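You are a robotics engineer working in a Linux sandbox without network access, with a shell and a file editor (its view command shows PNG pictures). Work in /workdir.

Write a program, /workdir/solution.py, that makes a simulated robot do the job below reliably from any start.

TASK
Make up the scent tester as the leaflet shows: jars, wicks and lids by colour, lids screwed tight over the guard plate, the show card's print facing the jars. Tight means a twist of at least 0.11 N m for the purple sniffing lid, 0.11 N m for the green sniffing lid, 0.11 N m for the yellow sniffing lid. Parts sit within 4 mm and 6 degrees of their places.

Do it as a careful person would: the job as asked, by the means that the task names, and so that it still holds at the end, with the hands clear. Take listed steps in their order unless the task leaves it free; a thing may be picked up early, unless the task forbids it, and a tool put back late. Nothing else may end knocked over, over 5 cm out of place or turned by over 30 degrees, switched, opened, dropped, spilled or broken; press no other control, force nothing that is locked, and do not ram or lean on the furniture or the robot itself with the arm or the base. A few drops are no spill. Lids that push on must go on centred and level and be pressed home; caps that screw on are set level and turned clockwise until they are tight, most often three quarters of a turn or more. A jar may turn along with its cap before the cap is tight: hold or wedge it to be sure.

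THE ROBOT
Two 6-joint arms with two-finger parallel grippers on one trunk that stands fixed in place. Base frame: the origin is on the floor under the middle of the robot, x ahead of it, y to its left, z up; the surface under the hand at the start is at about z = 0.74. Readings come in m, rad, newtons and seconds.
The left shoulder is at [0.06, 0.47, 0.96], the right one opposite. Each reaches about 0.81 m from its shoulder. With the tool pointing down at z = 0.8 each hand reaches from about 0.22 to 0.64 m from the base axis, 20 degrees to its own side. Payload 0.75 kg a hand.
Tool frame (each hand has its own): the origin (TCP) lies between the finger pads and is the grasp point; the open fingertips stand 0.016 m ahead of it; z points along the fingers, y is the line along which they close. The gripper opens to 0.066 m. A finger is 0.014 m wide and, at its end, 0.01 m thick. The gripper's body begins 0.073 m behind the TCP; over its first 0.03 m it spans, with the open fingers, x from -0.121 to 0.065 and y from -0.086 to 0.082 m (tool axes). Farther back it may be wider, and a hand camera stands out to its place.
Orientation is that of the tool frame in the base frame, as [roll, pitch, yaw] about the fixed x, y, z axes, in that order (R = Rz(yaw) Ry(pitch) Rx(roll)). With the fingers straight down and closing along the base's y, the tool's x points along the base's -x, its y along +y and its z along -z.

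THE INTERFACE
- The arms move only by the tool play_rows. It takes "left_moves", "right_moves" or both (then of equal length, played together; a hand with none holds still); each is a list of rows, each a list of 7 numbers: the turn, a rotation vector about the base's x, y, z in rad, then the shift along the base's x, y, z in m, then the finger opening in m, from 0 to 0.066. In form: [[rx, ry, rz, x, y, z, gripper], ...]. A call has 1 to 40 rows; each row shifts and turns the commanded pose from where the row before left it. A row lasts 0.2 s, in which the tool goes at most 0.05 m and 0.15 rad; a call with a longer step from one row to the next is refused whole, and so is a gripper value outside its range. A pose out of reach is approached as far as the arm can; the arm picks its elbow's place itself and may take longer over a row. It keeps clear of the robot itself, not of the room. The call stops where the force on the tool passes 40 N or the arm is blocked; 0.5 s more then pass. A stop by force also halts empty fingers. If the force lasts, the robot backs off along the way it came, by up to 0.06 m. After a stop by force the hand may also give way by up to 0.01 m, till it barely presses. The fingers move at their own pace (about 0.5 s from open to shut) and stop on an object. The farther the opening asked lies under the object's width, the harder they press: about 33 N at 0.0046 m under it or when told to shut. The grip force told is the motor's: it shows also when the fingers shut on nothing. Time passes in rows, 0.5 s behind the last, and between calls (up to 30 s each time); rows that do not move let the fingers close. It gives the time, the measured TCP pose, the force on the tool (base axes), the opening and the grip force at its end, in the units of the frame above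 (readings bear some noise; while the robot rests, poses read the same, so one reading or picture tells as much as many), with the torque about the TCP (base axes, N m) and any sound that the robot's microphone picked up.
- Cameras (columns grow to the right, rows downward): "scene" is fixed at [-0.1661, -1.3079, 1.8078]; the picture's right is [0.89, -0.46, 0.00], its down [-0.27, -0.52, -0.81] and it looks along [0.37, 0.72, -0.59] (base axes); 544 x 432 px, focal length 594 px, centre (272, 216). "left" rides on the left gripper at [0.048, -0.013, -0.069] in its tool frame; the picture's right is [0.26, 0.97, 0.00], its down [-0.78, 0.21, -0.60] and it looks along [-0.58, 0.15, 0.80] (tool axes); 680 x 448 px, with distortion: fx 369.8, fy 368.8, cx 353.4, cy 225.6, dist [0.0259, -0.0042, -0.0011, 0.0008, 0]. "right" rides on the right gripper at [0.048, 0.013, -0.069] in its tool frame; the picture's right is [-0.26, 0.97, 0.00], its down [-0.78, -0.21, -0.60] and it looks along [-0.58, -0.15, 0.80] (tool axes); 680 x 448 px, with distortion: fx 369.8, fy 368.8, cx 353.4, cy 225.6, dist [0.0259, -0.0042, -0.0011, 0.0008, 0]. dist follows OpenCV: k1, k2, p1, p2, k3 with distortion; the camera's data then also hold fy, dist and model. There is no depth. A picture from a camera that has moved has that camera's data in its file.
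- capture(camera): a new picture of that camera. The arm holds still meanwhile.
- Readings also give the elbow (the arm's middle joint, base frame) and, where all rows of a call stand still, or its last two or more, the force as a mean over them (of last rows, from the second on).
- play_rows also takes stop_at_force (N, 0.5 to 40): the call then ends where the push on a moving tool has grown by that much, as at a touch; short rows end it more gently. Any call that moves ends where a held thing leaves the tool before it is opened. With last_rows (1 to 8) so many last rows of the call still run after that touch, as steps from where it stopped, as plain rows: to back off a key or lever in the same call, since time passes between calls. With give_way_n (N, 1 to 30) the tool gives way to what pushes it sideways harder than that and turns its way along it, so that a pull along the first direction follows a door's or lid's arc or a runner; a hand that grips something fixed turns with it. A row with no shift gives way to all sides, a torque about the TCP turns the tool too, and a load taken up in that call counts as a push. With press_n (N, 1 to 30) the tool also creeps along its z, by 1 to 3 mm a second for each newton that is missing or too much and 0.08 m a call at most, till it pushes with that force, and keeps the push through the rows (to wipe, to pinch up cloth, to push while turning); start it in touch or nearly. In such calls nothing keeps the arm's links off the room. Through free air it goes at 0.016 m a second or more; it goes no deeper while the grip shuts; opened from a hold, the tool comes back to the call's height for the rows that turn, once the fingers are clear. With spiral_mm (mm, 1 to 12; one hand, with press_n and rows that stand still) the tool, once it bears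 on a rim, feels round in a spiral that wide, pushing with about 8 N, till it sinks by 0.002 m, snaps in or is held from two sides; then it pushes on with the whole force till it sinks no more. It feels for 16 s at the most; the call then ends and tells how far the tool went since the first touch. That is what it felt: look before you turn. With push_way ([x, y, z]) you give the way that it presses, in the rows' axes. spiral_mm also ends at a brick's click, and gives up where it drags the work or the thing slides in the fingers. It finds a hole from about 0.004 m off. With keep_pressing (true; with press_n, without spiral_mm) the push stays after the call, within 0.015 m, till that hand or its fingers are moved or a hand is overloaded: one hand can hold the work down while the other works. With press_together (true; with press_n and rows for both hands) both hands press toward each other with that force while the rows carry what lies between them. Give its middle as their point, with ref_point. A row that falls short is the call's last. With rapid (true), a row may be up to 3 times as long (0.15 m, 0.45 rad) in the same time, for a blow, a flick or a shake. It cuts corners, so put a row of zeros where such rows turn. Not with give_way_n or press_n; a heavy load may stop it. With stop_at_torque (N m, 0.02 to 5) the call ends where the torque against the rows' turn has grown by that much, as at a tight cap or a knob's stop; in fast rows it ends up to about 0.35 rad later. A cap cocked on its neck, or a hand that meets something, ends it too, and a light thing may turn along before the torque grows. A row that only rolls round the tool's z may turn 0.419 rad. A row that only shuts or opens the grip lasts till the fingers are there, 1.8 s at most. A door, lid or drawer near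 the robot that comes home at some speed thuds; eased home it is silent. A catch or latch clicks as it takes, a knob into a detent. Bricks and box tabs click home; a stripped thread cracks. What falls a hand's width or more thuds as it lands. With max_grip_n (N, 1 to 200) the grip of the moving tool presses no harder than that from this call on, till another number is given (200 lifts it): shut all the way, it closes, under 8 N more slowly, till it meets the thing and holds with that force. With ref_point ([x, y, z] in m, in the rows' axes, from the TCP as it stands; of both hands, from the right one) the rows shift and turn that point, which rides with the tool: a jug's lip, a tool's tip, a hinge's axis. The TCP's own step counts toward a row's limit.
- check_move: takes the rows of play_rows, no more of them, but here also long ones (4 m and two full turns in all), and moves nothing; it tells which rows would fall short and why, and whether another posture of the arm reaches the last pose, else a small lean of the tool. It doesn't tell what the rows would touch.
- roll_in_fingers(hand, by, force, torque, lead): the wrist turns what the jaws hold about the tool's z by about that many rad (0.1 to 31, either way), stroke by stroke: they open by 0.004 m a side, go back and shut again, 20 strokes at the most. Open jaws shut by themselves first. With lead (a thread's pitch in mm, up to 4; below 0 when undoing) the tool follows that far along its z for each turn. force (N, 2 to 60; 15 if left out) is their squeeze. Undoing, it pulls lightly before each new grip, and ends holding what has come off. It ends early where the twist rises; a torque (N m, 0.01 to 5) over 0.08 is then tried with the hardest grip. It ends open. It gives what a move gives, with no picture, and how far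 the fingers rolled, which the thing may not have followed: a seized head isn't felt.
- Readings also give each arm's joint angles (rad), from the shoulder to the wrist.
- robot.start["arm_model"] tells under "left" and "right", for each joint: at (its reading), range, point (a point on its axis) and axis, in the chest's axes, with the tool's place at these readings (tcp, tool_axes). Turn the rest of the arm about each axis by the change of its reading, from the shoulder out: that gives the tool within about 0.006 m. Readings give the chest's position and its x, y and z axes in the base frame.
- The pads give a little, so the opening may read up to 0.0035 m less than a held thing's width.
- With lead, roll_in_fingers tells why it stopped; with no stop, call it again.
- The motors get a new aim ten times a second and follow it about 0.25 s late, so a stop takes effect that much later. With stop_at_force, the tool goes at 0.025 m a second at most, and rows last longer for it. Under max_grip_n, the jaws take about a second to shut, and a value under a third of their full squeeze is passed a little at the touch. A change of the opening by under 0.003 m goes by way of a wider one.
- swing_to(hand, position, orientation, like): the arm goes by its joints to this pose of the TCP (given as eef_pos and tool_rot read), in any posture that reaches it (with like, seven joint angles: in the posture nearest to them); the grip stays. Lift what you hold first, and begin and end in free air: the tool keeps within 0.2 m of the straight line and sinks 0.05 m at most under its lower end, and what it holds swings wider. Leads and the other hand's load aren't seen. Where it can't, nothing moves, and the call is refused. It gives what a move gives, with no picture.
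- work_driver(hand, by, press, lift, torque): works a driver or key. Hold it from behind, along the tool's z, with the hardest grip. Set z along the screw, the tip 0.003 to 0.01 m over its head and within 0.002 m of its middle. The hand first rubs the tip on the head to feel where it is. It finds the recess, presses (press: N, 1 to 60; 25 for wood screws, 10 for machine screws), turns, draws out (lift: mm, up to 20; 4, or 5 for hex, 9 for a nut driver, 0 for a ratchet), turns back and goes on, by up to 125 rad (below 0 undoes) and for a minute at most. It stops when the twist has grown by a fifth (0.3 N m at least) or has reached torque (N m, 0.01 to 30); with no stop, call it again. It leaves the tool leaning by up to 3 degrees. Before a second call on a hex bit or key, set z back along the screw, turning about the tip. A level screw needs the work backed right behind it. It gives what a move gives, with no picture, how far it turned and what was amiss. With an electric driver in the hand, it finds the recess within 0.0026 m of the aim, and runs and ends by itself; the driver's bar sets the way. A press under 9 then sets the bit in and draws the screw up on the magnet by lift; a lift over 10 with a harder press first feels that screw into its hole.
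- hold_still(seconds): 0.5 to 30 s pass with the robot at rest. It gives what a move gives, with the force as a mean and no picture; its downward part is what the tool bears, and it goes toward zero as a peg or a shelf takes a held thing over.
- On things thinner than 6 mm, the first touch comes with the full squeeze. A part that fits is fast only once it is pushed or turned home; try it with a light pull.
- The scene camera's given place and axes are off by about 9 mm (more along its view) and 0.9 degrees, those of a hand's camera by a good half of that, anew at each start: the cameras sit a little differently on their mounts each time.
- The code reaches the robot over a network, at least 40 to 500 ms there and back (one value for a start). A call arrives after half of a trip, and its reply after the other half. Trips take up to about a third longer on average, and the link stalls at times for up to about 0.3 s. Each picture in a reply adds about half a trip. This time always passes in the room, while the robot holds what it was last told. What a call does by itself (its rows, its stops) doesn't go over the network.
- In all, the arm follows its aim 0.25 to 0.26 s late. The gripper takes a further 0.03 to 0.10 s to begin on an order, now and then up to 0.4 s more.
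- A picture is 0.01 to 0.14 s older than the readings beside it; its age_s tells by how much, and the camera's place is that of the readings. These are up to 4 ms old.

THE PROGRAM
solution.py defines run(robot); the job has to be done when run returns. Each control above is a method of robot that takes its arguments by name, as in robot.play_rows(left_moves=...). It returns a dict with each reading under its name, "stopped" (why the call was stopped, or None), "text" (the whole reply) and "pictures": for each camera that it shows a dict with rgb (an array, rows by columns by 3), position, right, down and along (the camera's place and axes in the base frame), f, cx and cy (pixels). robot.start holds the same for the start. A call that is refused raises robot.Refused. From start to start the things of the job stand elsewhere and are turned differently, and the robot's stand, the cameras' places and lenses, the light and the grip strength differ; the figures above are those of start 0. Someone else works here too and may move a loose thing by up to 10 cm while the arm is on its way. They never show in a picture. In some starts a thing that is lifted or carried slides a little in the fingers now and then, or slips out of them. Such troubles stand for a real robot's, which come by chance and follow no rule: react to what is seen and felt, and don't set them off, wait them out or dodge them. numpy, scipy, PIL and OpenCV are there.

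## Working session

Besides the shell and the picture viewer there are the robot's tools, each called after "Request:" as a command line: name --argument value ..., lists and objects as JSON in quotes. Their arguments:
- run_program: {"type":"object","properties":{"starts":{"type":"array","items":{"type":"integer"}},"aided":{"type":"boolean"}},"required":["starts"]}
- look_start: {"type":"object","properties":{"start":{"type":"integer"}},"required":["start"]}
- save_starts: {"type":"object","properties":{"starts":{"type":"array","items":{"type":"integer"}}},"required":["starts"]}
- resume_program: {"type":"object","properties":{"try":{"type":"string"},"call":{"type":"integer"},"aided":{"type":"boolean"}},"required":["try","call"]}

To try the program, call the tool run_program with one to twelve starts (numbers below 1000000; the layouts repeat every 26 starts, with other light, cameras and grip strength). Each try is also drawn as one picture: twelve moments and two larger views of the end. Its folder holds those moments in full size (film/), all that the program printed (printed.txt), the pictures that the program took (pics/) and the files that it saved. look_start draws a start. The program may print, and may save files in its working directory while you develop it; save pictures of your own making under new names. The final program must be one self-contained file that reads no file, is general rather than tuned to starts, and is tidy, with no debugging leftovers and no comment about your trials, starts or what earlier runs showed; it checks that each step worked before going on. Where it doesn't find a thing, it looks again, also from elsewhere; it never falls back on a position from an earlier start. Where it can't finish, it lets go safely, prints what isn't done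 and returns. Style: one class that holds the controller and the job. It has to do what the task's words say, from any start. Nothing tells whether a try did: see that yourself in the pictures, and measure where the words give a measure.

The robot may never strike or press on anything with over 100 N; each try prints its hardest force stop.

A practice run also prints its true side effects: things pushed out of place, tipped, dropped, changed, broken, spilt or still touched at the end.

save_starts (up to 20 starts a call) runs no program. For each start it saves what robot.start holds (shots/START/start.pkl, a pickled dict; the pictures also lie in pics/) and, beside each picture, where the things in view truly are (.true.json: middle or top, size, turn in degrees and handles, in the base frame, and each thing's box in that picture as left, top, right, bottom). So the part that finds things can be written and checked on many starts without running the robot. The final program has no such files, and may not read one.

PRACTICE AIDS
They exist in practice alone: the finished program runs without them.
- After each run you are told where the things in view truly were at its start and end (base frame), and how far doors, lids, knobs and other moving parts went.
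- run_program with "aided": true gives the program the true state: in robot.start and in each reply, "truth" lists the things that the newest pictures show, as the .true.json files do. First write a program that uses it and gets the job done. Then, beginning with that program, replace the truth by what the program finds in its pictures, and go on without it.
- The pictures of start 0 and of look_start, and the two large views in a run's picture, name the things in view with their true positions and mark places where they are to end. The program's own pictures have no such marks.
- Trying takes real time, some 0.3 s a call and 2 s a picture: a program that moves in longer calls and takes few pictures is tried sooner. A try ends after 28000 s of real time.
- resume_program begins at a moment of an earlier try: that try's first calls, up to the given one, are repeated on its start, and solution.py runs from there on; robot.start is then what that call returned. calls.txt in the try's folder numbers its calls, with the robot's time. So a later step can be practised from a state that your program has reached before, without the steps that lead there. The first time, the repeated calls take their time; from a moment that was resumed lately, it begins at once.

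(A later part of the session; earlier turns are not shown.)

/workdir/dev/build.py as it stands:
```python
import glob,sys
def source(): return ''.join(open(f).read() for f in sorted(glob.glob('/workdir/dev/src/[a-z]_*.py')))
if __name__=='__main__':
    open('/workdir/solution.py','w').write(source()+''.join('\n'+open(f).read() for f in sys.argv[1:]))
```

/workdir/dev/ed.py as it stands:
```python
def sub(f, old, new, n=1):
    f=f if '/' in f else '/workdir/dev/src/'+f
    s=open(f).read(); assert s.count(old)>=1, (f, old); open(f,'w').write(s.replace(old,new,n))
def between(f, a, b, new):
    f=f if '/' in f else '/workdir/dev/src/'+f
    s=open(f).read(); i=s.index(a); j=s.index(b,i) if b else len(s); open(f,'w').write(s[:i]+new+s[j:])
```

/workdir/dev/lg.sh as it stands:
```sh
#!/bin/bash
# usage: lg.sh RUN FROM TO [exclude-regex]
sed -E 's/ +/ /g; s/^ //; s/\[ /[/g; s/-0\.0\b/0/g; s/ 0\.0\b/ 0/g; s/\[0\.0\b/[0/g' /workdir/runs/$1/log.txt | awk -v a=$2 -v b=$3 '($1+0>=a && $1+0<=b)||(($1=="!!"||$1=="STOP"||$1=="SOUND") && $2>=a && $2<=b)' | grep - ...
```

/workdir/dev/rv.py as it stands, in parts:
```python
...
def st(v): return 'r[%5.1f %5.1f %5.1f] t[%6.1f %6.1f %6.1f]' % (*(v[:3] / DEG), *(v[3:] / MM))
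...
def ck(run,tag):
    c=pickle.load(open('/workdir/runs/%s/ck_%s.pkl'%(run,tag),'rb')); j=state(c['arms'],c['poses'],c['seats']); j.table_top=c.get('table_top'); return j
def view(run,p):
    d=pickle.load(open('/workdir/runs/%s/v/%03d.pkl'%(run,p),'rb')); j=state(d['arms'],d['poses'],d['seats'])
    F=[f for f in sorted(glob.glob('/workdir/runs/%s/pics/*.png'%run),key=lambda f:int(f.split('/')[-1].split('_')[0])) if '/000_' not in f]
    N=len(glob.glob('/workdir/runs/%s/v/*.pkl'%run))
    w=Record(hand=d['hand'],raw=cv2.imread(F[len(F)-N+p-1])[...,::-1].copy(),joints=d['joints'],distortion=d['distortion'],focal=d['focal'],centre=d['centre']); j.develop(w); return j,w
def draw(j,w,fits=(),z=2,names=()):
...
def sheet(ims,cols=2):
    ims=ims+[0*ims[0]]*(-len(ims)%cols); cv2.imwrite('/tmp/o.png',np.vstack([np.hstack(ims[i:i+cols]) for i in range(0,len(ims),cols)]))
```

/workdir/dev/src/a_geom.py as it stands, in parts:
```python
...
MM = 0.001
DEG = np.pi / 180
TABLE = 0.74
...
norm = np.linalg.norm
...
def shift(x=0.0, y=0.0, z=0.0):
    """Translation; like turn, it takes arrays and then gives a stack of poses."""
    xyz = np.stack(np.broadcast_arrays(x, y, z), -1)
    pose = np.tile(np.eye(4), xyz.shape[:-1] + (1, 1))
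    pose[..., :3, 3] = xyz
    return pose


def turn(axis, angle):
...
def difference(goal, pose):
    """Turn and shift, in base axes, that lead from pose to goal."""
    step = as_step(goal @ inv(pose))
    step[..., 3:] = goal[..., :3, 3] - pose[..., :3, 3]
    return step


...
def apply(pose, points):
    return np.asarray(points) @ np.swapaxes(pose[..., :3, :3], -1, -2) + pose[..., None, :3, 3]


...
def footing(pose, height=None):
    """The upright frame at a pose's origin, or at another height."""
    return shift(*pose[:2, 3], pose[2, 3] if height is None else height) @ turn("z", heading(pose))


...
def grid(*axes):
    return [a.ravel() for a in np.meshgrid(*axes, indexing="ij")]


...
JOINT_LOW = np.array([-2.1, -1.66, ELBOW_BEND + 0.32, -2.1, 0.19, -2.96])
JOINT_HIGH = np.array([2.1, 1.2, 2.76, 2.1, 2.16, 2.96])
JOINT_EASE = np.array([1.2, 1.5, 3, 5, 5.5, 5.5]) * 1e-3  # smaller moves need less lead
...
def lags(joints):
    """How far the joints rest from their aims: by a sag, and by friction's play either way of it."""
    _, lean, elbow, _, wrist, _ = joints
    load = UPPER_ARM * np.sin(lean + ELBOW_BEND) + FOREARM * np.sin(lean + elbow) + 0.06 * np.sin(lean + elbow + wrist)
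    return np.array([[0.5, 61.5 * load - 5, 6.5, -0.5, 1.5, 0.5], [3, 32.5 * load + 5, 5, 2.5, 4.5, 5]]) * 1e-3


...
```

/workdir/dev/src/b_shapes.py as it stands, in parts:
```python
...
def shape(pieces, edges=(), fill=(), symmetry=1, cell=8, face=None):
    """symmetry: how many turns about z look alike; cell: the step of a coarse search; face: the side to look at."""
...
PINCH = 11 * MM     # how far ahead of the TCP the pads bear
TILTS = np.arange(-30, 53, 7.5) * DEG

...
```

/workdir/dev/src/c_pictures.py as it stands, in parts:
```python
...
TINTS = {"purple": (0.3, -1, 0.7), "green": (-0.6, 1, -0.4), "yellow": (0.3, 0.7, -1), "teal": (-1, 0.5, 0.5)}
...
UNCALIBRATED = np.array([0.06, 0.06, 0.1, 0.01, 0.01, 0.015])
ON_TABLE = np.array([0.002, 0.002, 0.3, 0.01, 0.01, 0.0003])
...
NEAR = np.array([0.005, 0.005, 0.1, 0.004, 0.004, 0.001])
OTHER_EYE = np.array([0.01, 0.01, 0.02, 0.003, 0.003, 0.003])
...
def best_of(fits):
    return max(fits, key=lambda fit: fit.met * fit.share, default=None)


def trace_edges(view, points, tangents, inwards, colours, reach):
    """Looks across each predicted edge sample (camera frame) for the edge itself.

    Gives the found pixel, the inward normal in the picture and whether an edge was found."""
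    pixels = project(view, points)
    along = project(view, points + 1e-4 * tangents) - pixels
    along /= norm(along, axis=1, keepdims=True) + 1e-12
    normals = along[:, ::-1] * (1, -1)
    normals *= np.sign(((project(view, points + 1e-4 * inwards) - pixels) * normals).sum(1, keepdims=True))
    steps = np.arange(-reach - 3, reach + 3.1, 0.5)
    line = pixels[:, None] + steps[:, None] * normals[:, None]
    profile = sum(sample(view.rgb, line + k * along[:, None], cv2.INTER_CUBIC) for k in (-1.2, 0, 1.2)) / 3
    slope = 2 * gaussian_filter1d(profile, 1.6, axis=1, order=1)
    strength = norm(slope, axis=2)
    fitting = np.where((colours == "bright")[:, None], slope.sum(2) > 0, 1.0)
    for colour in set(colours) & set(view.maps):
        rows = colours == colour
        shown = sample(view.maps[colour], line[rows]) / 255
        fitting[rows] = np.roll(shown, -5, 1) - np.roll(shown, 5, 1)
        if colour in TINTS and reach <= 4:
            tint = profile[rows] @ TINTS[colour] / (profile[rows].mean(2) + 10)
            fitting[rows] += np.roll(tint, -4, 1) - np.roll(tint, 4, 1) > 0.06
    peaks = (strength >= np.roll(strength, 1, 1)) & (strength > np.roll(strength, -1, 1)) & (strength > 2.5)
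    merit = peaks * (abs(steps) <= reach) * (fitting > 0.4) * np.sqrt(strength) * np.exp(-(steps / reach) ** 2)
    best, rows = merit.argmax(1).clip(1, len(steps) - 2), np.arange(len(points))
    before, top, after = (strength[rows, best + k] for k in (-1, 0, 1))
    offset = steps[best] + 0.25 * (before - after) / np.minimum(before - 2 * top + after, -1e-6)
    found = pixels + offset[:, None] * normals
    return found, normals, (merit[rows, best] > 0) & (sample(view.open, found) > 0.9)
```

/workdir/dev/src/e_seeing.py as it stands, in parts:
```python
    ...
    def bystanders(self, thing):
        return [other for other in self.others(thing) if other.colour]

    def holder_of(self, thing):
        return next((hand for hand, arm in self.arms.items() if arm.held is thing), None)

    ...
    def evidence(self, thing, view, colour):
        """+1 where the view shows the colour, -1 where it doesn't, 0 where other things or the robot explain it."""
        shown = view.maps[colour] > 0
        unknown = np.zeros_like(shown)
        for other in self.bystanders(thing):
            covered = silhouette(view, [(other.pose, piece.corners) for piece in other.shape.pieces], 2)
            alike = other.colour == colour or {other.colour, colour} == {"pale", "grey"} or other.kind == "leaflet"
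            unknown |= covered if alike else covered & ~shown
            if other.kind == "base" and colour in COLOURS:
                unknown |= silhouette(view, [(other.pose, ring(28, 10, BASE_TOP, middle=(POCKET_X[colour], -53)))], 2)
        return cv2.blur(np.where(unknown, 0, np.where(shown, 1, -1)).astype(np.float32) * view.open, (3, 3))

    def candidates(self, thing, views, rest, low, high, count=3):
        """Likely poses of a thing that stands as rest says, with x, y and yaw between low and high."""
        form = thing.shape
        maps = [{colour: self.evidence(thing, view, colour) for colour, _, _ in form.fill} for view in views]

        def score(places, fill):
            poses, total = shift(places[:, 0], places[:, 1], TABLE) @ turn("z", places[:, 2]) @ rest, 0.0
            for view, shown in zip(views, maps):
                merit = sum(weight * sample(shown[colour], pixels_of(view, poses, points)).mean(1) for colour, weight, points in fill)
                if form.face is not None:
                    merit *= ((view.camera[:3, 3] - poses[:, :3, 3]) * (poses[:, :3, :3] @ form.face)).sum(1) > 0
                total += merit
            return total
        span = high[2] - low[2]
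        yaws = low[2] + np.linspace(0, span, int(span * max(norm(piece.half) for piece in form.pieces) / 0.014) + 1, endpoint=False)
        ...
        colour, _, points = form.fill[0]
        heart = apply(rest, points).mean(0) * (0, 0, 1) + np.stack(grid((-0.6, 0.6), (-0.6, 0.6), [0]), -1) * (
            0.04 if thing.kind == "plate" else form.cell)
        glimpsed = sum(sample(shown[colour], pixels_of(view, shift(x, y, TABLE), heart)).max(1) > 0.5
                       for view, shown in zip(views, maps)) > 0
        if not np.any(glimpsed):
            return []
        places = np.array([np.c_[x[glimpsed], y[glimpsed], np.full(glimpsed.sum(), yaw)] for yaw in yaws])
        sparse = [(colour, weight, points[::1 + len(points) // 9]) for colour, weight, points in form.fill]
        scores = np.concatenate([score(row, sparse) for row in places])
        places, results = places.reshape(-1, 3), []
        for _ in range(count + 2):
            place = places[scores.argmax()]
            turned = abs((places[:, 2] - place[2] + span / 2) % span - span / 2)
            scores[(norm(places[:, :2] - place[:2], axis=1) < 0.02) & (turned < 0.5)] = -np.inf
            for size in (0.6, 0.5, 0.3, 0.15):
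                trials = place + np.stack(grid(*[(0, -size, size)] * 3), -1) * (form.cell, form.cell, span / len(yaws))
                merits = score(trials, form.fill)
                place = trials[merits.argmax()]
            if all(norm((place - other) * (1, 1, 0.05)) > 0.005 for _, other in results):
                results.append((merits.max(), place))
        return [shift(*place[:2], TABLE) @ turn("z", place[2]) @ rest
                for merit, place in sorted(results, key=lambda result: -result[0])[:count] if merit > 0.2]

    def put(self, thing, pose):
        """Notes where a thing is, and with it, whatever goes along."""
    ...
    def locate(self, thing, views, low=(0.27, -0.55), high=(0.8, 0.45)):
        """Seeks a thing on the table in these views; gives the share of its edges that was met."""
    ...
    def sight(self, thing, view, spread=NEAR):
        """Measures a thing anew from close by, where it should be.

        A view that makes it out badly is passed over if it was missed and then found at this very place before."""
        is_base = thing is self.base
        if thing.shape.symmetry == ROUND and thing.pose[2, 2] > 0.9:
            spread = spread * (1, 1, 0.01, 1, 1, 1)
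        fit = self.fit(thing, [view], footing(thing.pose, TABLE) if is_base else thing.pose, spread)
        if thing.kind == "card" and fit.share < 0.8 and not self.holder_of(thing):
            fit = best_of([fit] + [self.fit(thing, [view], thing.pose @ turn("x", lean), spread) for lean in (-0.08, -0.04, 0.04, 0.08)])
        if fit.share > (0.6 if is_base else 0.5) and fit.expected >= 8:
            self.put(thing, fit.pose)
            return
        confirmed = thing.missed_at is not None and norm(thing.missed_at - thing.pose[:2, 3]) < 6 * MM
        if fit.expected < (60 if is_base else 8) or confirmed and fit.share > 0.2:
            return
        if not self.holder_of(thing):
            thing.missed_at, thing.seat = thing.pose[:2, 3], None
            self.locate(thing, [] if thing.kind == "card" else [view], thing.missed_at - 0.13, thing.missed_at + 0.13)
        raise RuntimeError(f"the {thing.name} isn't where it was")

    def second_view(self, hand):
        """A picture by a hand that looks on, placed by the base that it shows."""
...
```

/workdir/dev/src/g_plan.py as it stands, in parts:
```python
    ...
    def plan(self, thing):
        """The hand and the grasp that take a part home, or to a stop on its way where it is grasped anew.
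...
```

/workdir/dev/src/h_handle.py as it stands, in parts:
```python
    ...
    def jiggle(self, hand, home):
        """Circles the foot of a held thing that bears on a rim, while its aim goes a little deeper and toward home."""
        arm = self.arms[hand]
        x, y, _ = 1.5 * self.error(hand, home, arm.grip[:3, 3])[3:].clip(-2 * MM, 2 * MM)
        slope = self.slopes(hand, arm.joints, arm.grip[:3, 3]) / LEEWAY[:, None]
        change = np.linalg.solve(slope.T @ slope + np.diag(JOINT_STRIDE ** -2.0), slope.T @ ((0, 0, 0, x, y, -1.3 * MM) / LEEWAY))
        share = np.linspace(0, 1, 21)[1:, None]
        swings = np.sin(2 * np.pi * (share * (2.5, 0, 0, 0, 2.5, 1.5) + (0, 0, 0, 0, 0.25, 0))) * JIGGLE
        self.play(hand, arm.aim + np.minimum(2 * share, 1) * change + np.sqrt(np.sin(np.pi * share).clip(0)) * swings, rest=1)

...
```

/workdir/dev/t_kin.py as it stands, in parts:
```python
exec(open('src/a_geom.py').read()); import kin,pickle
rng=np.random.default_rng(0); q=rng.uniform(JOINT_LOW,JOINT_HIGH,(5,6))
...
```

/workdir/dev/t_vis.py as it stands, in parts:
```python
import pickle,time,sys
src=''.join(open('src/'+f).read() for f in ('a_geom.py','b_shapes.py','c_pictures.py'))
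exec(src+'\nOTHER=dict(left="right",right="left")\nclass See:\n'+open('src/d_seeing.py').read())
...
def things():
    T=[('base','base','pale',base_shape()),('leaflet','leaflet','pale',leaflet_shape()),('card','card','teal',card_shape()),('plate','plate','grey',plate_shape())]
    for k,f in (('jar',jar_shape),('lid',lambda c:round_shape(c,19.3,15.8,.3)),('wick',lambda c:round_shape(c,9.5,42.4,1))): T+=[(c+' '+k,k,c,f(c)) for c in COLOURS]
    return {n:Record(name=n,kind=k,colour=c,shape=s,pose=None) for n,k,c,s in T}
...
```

View /tmp/o.png

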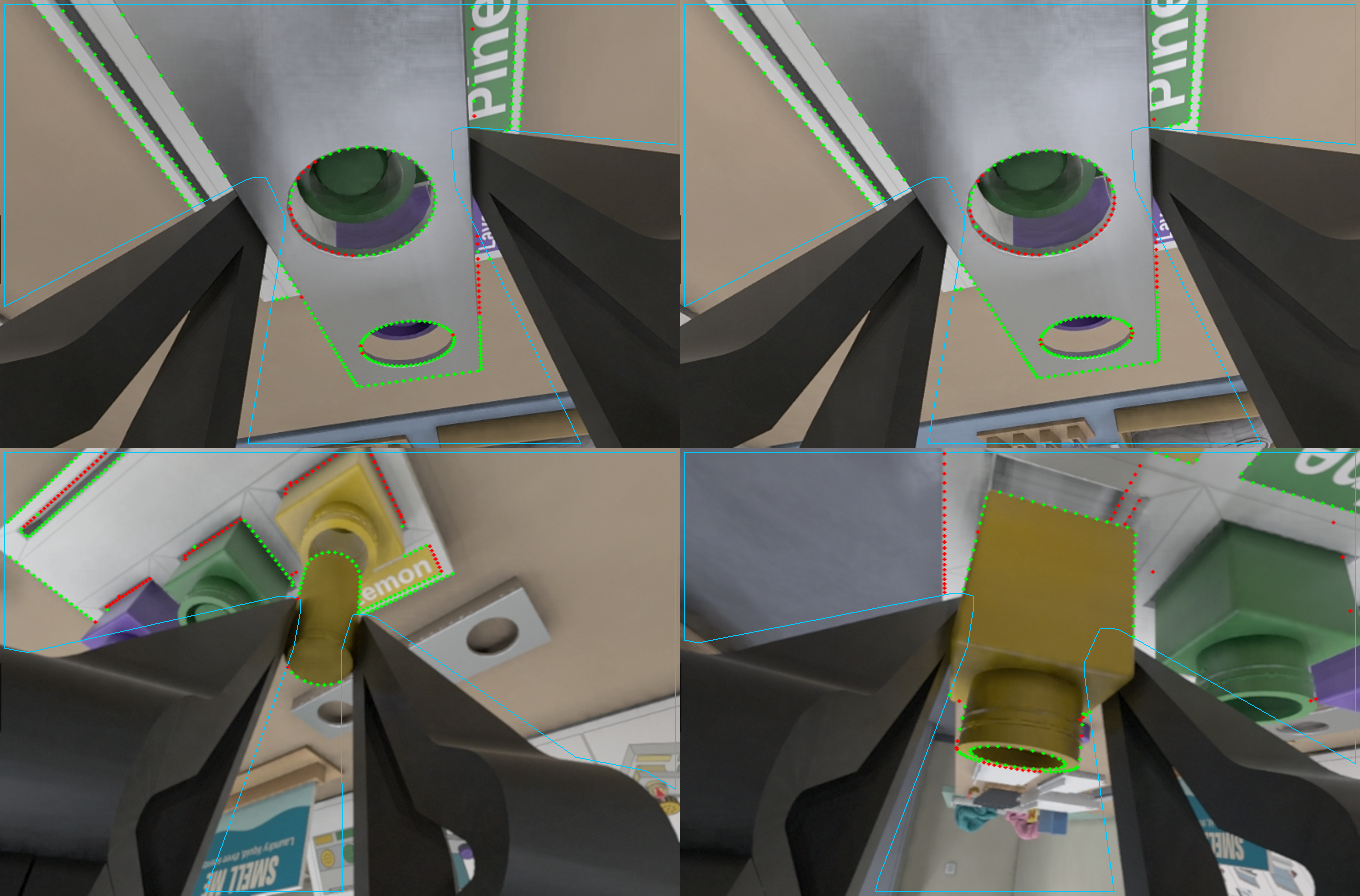

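```bash
cd /workdir/dev; python3 - <<'E'
from ed import *
between('e_seeing.py','        fit = self.fit(thing, [view], footing(thing.pose, TABLE) if is_base','        if fit.share > (0.6 if is_base','''        start = footing(thing.pose, TABLE) if is_base else thing.pose
        fit = self.fit(thing, [view], start, spread)
        if fit.share < 0.75 and not self.holder_of(thing):
            guesses = (start @ turn("x", (-0.08, -0.04, 0.04, 0.08)) if thing.kind == "card"
                       else shift(*np.array(grid((-3, 3), (-3, 3))) * MM) @ start)
            fit = best_of([fit] + [self.fit(thing, [view], guess, spread) for guess in guesses])
''')
sub('h_handle.py','''        share = np.linspace(0, 1, 21)[1:, None]
''','''        sag, play = lags(arm.joints)
        change[1] = max(change[1], (arm.joints - sag + 0.7 * play - arm.aim)[1])
        share = np.linspace(0, 1, 21)[1:, None]
''')
sub('h_handle.py','''while its aim goes a little deeper and toward home."""''','''while its aim goes a little deeper and toward home.

        The upper arm is aimed far enough down that it doesn't ride up."""''')
sub('b_shapes.py','TILTS = np.arange(-30, 53, 7.5) * DEG','TILTS = np.r_[np.arange(-30, 53, 7.5), 57] * DEG')
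sub('a_geom.py','JOINT_HIGH = np.array([2.1, 1.2,','JOINT_HIGH = np.array([2.1, 1.215,')
E
cat > t_x.py <<'E'
from rv import *
for run,p in (('034_start134',58),('034_start135',41)):
    j,w=view(run,p); P=j.base.pose; f0=j.fit; 
    def f(*a,**k):
        r=f0(*a,**k); print(round(r.share,2),r.met,st(difference(r.pose,P))); return r
    j.fit=f
    try: j.sight(j.base,w)
    except RuntimeError as e: print(e)
j=ck('034_start152','0082'); t=j.things['purple jar']; t0=time.time(); p=j.plan(t); print(p,time.time()-t0)
E
python3 t_x.py
```

```text
0.6 125 r[  0.0   0.0   0.1] t[  -0.3    0.9    0.1]
0.63 133 r[  0.0  -0.0  -0.0] t[  -0.3    0.5   -0.2]
0.66 134 r[  0.0   0.0   0.2] t[  -0.3    1.6    0.6]
0.6 127 r[  0.0   0.0   0.0] t[  -0.2    0.7   -0.0]
0.68 137 r[ -0.0   0.0   0.2] t[  -0.3    1.6    0.6]
0.33 20 r[  0.1   0.1  -0.3] t[   0.8   -0.1   -0.1]
0.33 20 r[  0.1   0.1  -0.2] t[  -2.4   -0.1   -0.2]
0.33 20 r[  0.1   0.1  -0.2] t[  -2.4    0.1   -0.0]
0.33 20 r[  0.1   0.2  -0.3] t[   3.6   -0.5   -0.5]
0.33 20 r[  0.1   0.2  -0.3] t[   3.5   -0.3   -0.3]
0.04 4 r[  0.2  -0.1 -140.7] t[ -92.8   13.3    0.0]
0.01 1 r[  0.1   0.2  35.5] t[-105.6   22.3    0.0]
0.05 7 r[  0.1   0.2   5.9] t[ -58.2   25.1    0.0]
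0.08 12 r[  0.1   0.1   2.1] t[ -52.6   23.2    0.1]
the base isn't where it was
namespace(cost=np.float64(9.69961241783622), hand='left', grasp=np.int64(350), stop=None, taker=None) 0.24368715286254883
```

```bash
cd /workdir/dev; cat > t_x.py <<'E'
from rv import *
ims=[]
for run,p in (('034_start134',58),('034_start135',41)):
    j,w=view(run,p); P=footing(j.base.pose,TABLE); print(w.joints)
    for sp in (NEAR,OTHER_EYE,UNCALIBRATED):
      for R in ((14, 8, 4, 2.5, 2),(28,20,14,8,4,2.5,2)):
        r=j.fit(j.base,[w],P,sp,reaches=R); print(round(r.share,2),r.met,st(difference(r.pose,P)))
    ims.append(draw(j,w,[(j.base,r)],2)[:500])
sheet(ims,1)
E
python3 t_x.py; ./lg.sh 034_start134 180 212 'fingers|travel' | grep -E 'base|wick' | head -12;  ./lg.sh 034_start135 112 142 'fingers|travel' | grep -E 'base|jar' | head
```

```text
[  0.82   0.80   0.94   0.05   1.21  -0.04]
0.6 125 r[ -0.1   0.0   0.1] t[  -0.3    0.9   -0.0]
0.68 137 r[ -0.1   0.1   0.2] t[  -0.3    1.5    0.4]
0.61 130 r[ -0.2   0.0  -0.0] t[  -0.2    0.6   -0.3]
0.6 128 r[ -0.2   0.1  -0.0] t[  -0.2    0.7   -0.3]
0.72 133 r[ -0.2  -0.0  -0.1] t[  -0.2    0.3   -0.5]
0.6 121 r[  0.2  -0.7   0.8] t[  -0.6    1.9    1.4]
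[  0.88   1.07   0.71   0.36   0.99  -0.85]
0.33 20 r[ -0.0  -0.0  -0.3] t[   0.8   -0.1   -0.2]
0.33 20 r[ -0.0  -0.0  -0.3] t[   0.8   -0.1   -0.2]
0.36 22 r[ -0.0  -0.1  -0.2] t[   0.3    0.5    0.8]
0.3 19 r[ -0.1  -0.3  -0.1] t[  -0.5    1.7    2.8]
0.4 24 r[ -0.6   2.5  -1.8] t[  -5.5    3.0    5.5]
0.34 24 r[ -2.1  -0.7   0.3] t[  -4.8    4.3    9.7]
180 p56 sight yellow wick share 1.00 met 56 n1 r[0.1 0.1 0] t[0.2 -0.1 -0.1]
185 p57 measure_held yellow wick share 0.97 met 33 n1 r[0.1 1.4 0] t[-1.8 0.5 -0.3]
185 p57 advance CK yellow wick done False cpu 89
185 p57 plan ======== yellow wick left cost 1.9 direct held
187 p58 locate base 0 
!! 187 sight the base isn't where it was [base 0.60/209][base 0.26/195]
197 p62 locate base 0 
205 p66 locate base 0 
112 p39 measure_held yellow jar share 0.84 met 92 n1 r[0 0.4 -0.2] t[0.3 0.1 0.2]
112 p39 advance CK yellow jar done False cpu 67
112 p39 plan ======== yellow jar left cost 1.8 direct held
114 p40 sight base share 0.63 met 69 n1 r[-0.1 -0.1 0.3] t[-0.9 -0.9 -0.4]
114 p40 measure_held yellow jar share 0.83 met 91 n2 r[-0.2 0 -0.2] t[0 0 0]
116 p41 locate base 0 
!! 116 sight the base isn't where it was [base 0.33/60][base 0.04/114]
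126 p45 locate base 0.715219421101774 [496.79 -96.07 739.83] 178 up 1.0
126 p45 advance CK yellow jar done False cpu 80
126 p45 plan ======== yellow jar left cost 2.9 direct held
```

View /tmp/o.png

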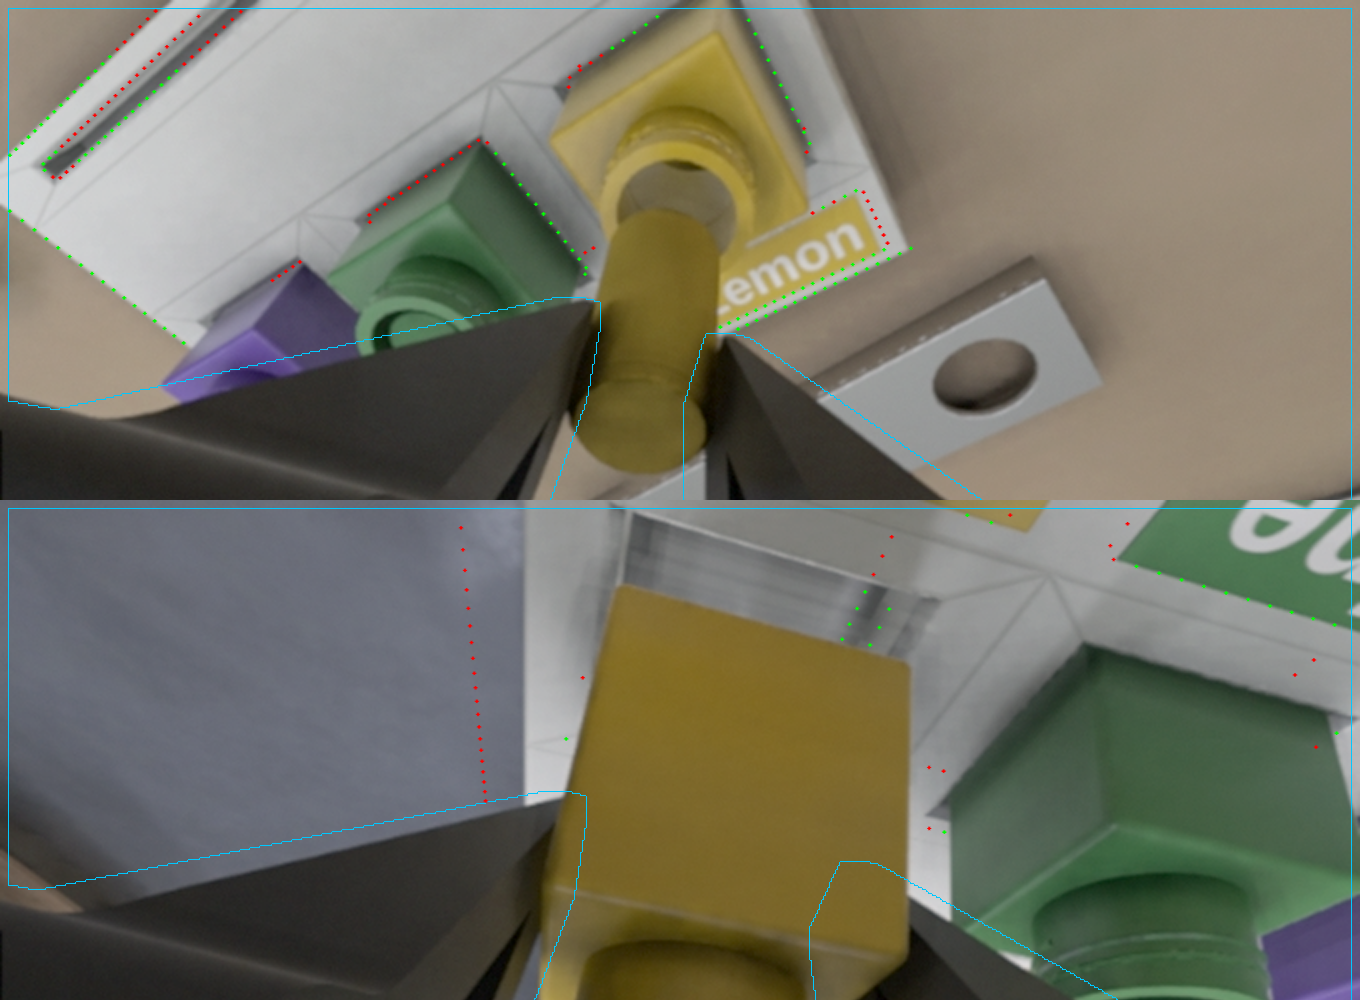

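```bash
cd /workdir/dev; cat > t_x.py <<'E'
from rv import *
run='034_start134'
j0,_=view(run,58); P=j0.base.pose
for ps in ((59,60,61,62),(63,64,65,66)):
    V=[view(run,p) for p in ps]; j=V[-1][0]; W=[w for _,w in V]
    C=j.candidates(j.base,W,np.eye(4),(.27,-.55,0),(.8,.45,2*np.pi))
    for c in C+[P]:
        j.put(j.base,c); r=j.fit(j.base,W,c,ON_TABLE); print(st(difference(c,P)),round(r.share,2),r.met,st(difference(r.pose,P)))
    for w in W: r=j.fit(j.base,[w],P,ON_TABLE); print('  ',round(r.share,2),r.met,st(difference(r.pose,P)))
sheet([draw(j,w,[(j.base,j.fit(j.base,[w],P,ON_TABLE))],1) for w in W])
E
python3 t_x.py; grep -E 'solve_cal' /workdir/runs/034_start134/log.txt | cut -c1-200
```

```text
r[  0.1  -0.1  -9.8] t[ -36.2   15.7    0.2] 0.11 67 r[  0.1  -0.1 -15.7] t[ -30.4   19.1    0.1]
r[  0.1  -0.0  -5.5] t[ -42.6   10.5    0.2] 0.12 77 r[  0.1  -0.0   0.9] t[ -55.4    7.5    0.1]
r[  0.1  -0.0   7.2] t[ -43.4   -1.5    0.2] 0.11 74 r[  0.1  -0.0   5.9] t[ -48.5    2.0    0.2]
r[  0.0   0.0  -0.0] t[   0.0    0.0    0.0] 0.85 533 r[  0.0  -0.1  -0.0] t[  -0.2   -1.1   -0.1]
   0.8 238 r[  0.0  -0.1  -0.0] t[  -0.3   -0.6    0.1]
   0.91 92 r[  0.0   0.0  -0.0] t[  -1.1   -1.2   -0.0]
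   0.98 227 r[  0.0  -0.0   0.0] t[  -0.2   -1.1   -0.1]
   0.0 0 r[  0.0   0.0  -0.0] t[   0.0    0.0    0.0]
r[  0.1  -0.0  -3.8] t[ -43.4   16.5    0.2] 0.11 78 r[  0.1  -0.1  -9.7] t[ -42.7   17.4    0.2]
r[  0.1  -0.0   3.5] t[ -52.6    8.9    0.2] 0.13 90 r[  0.1  -0.0   4.6] t[ -57.6    4.3    0.2]
r[  0.1  -0.1  -8.8] t[ -37.4   21.3    0.2] 0.08 54 r[  0.1  -0.1 -13.4] t[ -37.8   24.0    0.2]
r[  0.0   0.0  -0.0] t[   0.0    0.0    0.0] 0.86 515 r[  0.2  -0.0   0.2] t[  -0.3   -0.3   -0.1]
   0.84 310 r[  0.1  -0.1   0.1] t[  -0.6   -0.5    0.2]
   0.87 61 r[  0.0   0.0   0.0] t[  -0.8   -0.9    0.0]
   0.97 157 r[  0.0   0.0   0.2] t[  -0.2    0.0    0.1]
   0.0 0 r[  0.0   0.0  -0.0] t[   0.0    0.0    0.0]
  19 p8     57.4 solve_calibration [  3.81   2.40   2.55   2.55   1.90   4.91   2.38   1.10]
  36 p16   109.1 solve_calibration [  3.81   2.41   2.55   2.54   1.90   4.90   2.40   1.08   1.90   3.27   3.18   3.79   3.37   1.75   1.77   0.80]
```

View /tmp/o.png

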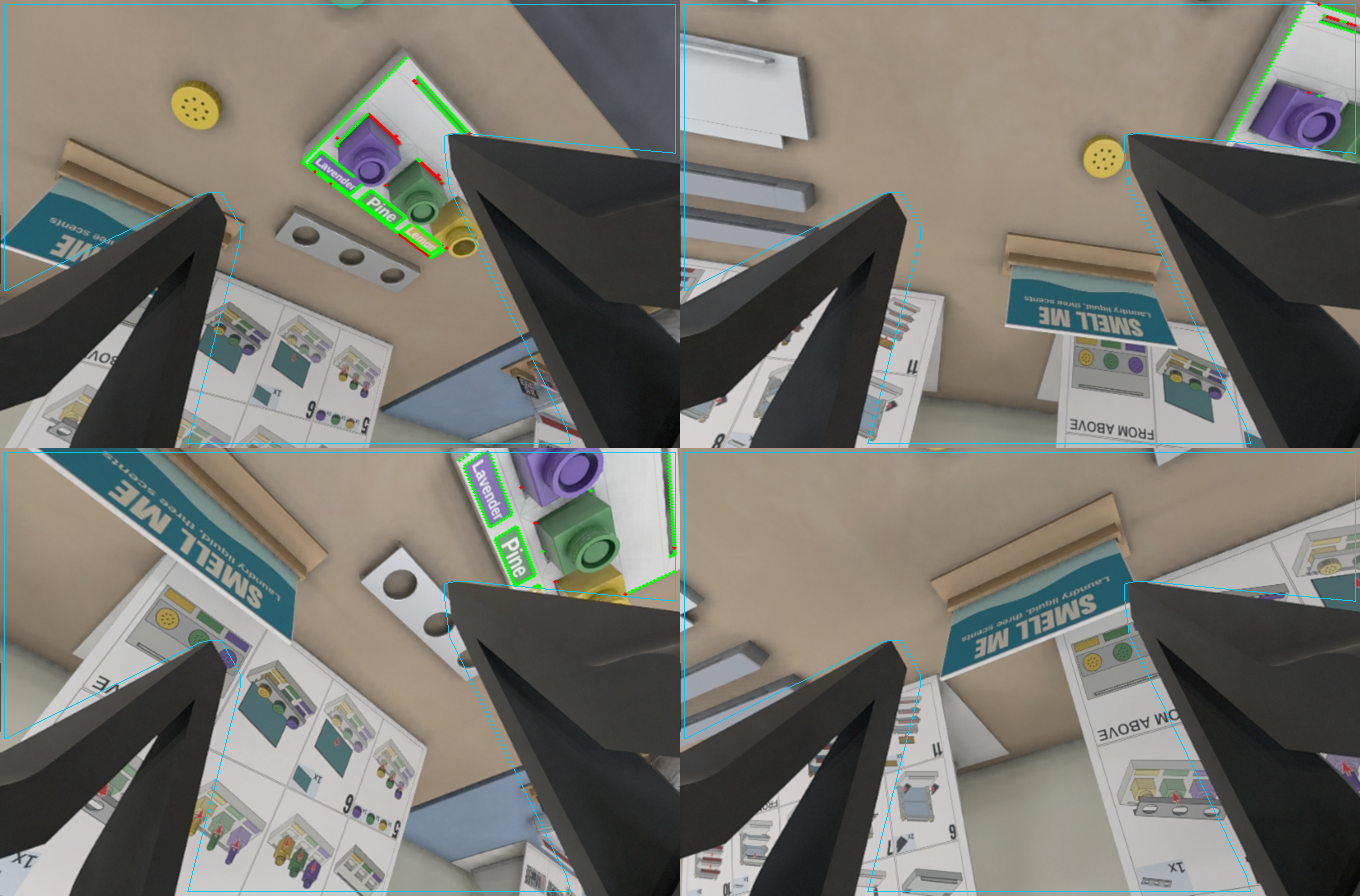

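```bash
cd /workdir/dev; python3 - <<'E'
from ed import *
sub('e_seeing.py','''        form = thing.shape
        maps = [{colour: self.evidence(thing, view, colour) for colour, _, _ in form.fill} for view in views]
''','''        form = thing.shape
        jars = [part for part in self.parts if thing is self.base and part.kind == "jar" and part.seat is not None]
        full = form.fill + [(colour, weight, apply(jar.seat, points)) for jar in jars for colour, weight, points in jar.shape.fill]
        maps = [{colour: self.evidence(thing, view, colour) for colour, _, _ in form.fill} for view in views]
''')
sub('e_seeing.py','for colour, weight, points in form.fill]\n        scores','for colour, weight, points in full]\n        scores')
sub('e_seeing.py','merits = score(trials, form.fill)','merits = score(trials, full)')
sub('e_seeing.py','''        for other in self.bystanders(thing):
            covered =''','''        for other in self.bystanders(thing):
            if thing is self.base and other.seat is not None:
                continue
            covered =''')
sub('e_seeing.py','''            self.locate(thing, [] if thing.kind == "card" else [view], thing.missed_at - 0.13, thing.missed_at + 0.13)
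''','''            self.locate(thing, [] if thing.kind == "card" else [view], thing.missed_at - 0.13, thing.missed_at + 0.13)
            if is_base and thing.pose is None:
                self.put(thing, start)
''')
sub('c_pictures.py','''        if colour in TINTS and reach <= 4:''','''        if colour == "pale":
            fitting[rows] += slope[rows].min(2) > 8
        if colour in TINTS and reach <= 4:''')
E
cat > t_x.py <<'E'
from rv import *
run='034_start134'
j0,_=view(run,58); P=j0.base.pose
for ps in ((59,60,61,62),(63,64,65,66)):
    V=[view(run,p) for p in ps]; j=V[-1][0]; W=[w for _,w in V]
    print(j.locate(j.base,W), st(difference(j.base.pose,P)))
for run,p in (('034_start134',58),('034_start135',40),('034_start135',41)):
    j,w=view(run,p); P=j.base.pose; r=j.fit(j.base,[w],footing(P,TABLE),NEAR); print(round(r.share,2),r.met,st(difference(r.pose,P)))
# base search with all stages of filling
for run in ('034_start139','034_start145','034_start149','034_start155'):
    out=[]
    for p in range(30,120,7):
        j,w=view(run,p); P=j.base.pose; r=j.fit(j.base,[w],P,NEAR)
        if r.expected<150: continue
        j.put(j.base,None); s=j.locate(j.base,[w],P[:2,3]-.13,P[:2,3]+.13); out.append('%d:%.2f/%s'%(p,r.share,'-' if not s else '%.0f'%(norm(difference(j.base.pose,P)[3:])/MM)))
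    print(run,*out)
E
python3 t_x.py
```

```text
0.9064976228209192 r[  0.1  -0.2   0.0] t[  -0.2   -1.0    0.0]
0.8977635782747604 r[  0.3  -0.0   0.2] t[  -0.3   -0.2   -0.1]
0.6 126 r[  0.0   0.0   0.1] t[  -0.3    0.9    0.1]
0.74 80 r[ -0.3  -0.2   0.1] t[  -0.7   -1.2   -0.7]
0.66 39 r[  0.1   0.2  -0.4] t[   0.4    0.1    0.2]
034_start139 30:0.96/0 51:0.99/- 65:1.00/1 93:0.99/- 100:0.79/- 114:0.86/0Traceback (most recent call last):
  File "/workdir/dev/t_x.py", line 13, in <module>
    j,w=view(run,p); P=j.base.pose; r=j.fit(j.base,[w],P,NEAR)
        ~~~~^^^^^^^
  File "/workdir/dev/rv.py", line 16, in view
    d=pickle.load(open('/workdir/runs/%s/v/%03d.pkl'%(run,p),'rb')); j=state(d['arms'],d['poses'],d['seats'])
                  ~~~~^^^^^^^^^^^^^^^^^^^^^^^^^^^^^^^^^^^^^^^^^^^^
FileNotFoundError: [Errno 2] No such file or directory: '/workdir/runs/034_start145/v/114.pkl'
```

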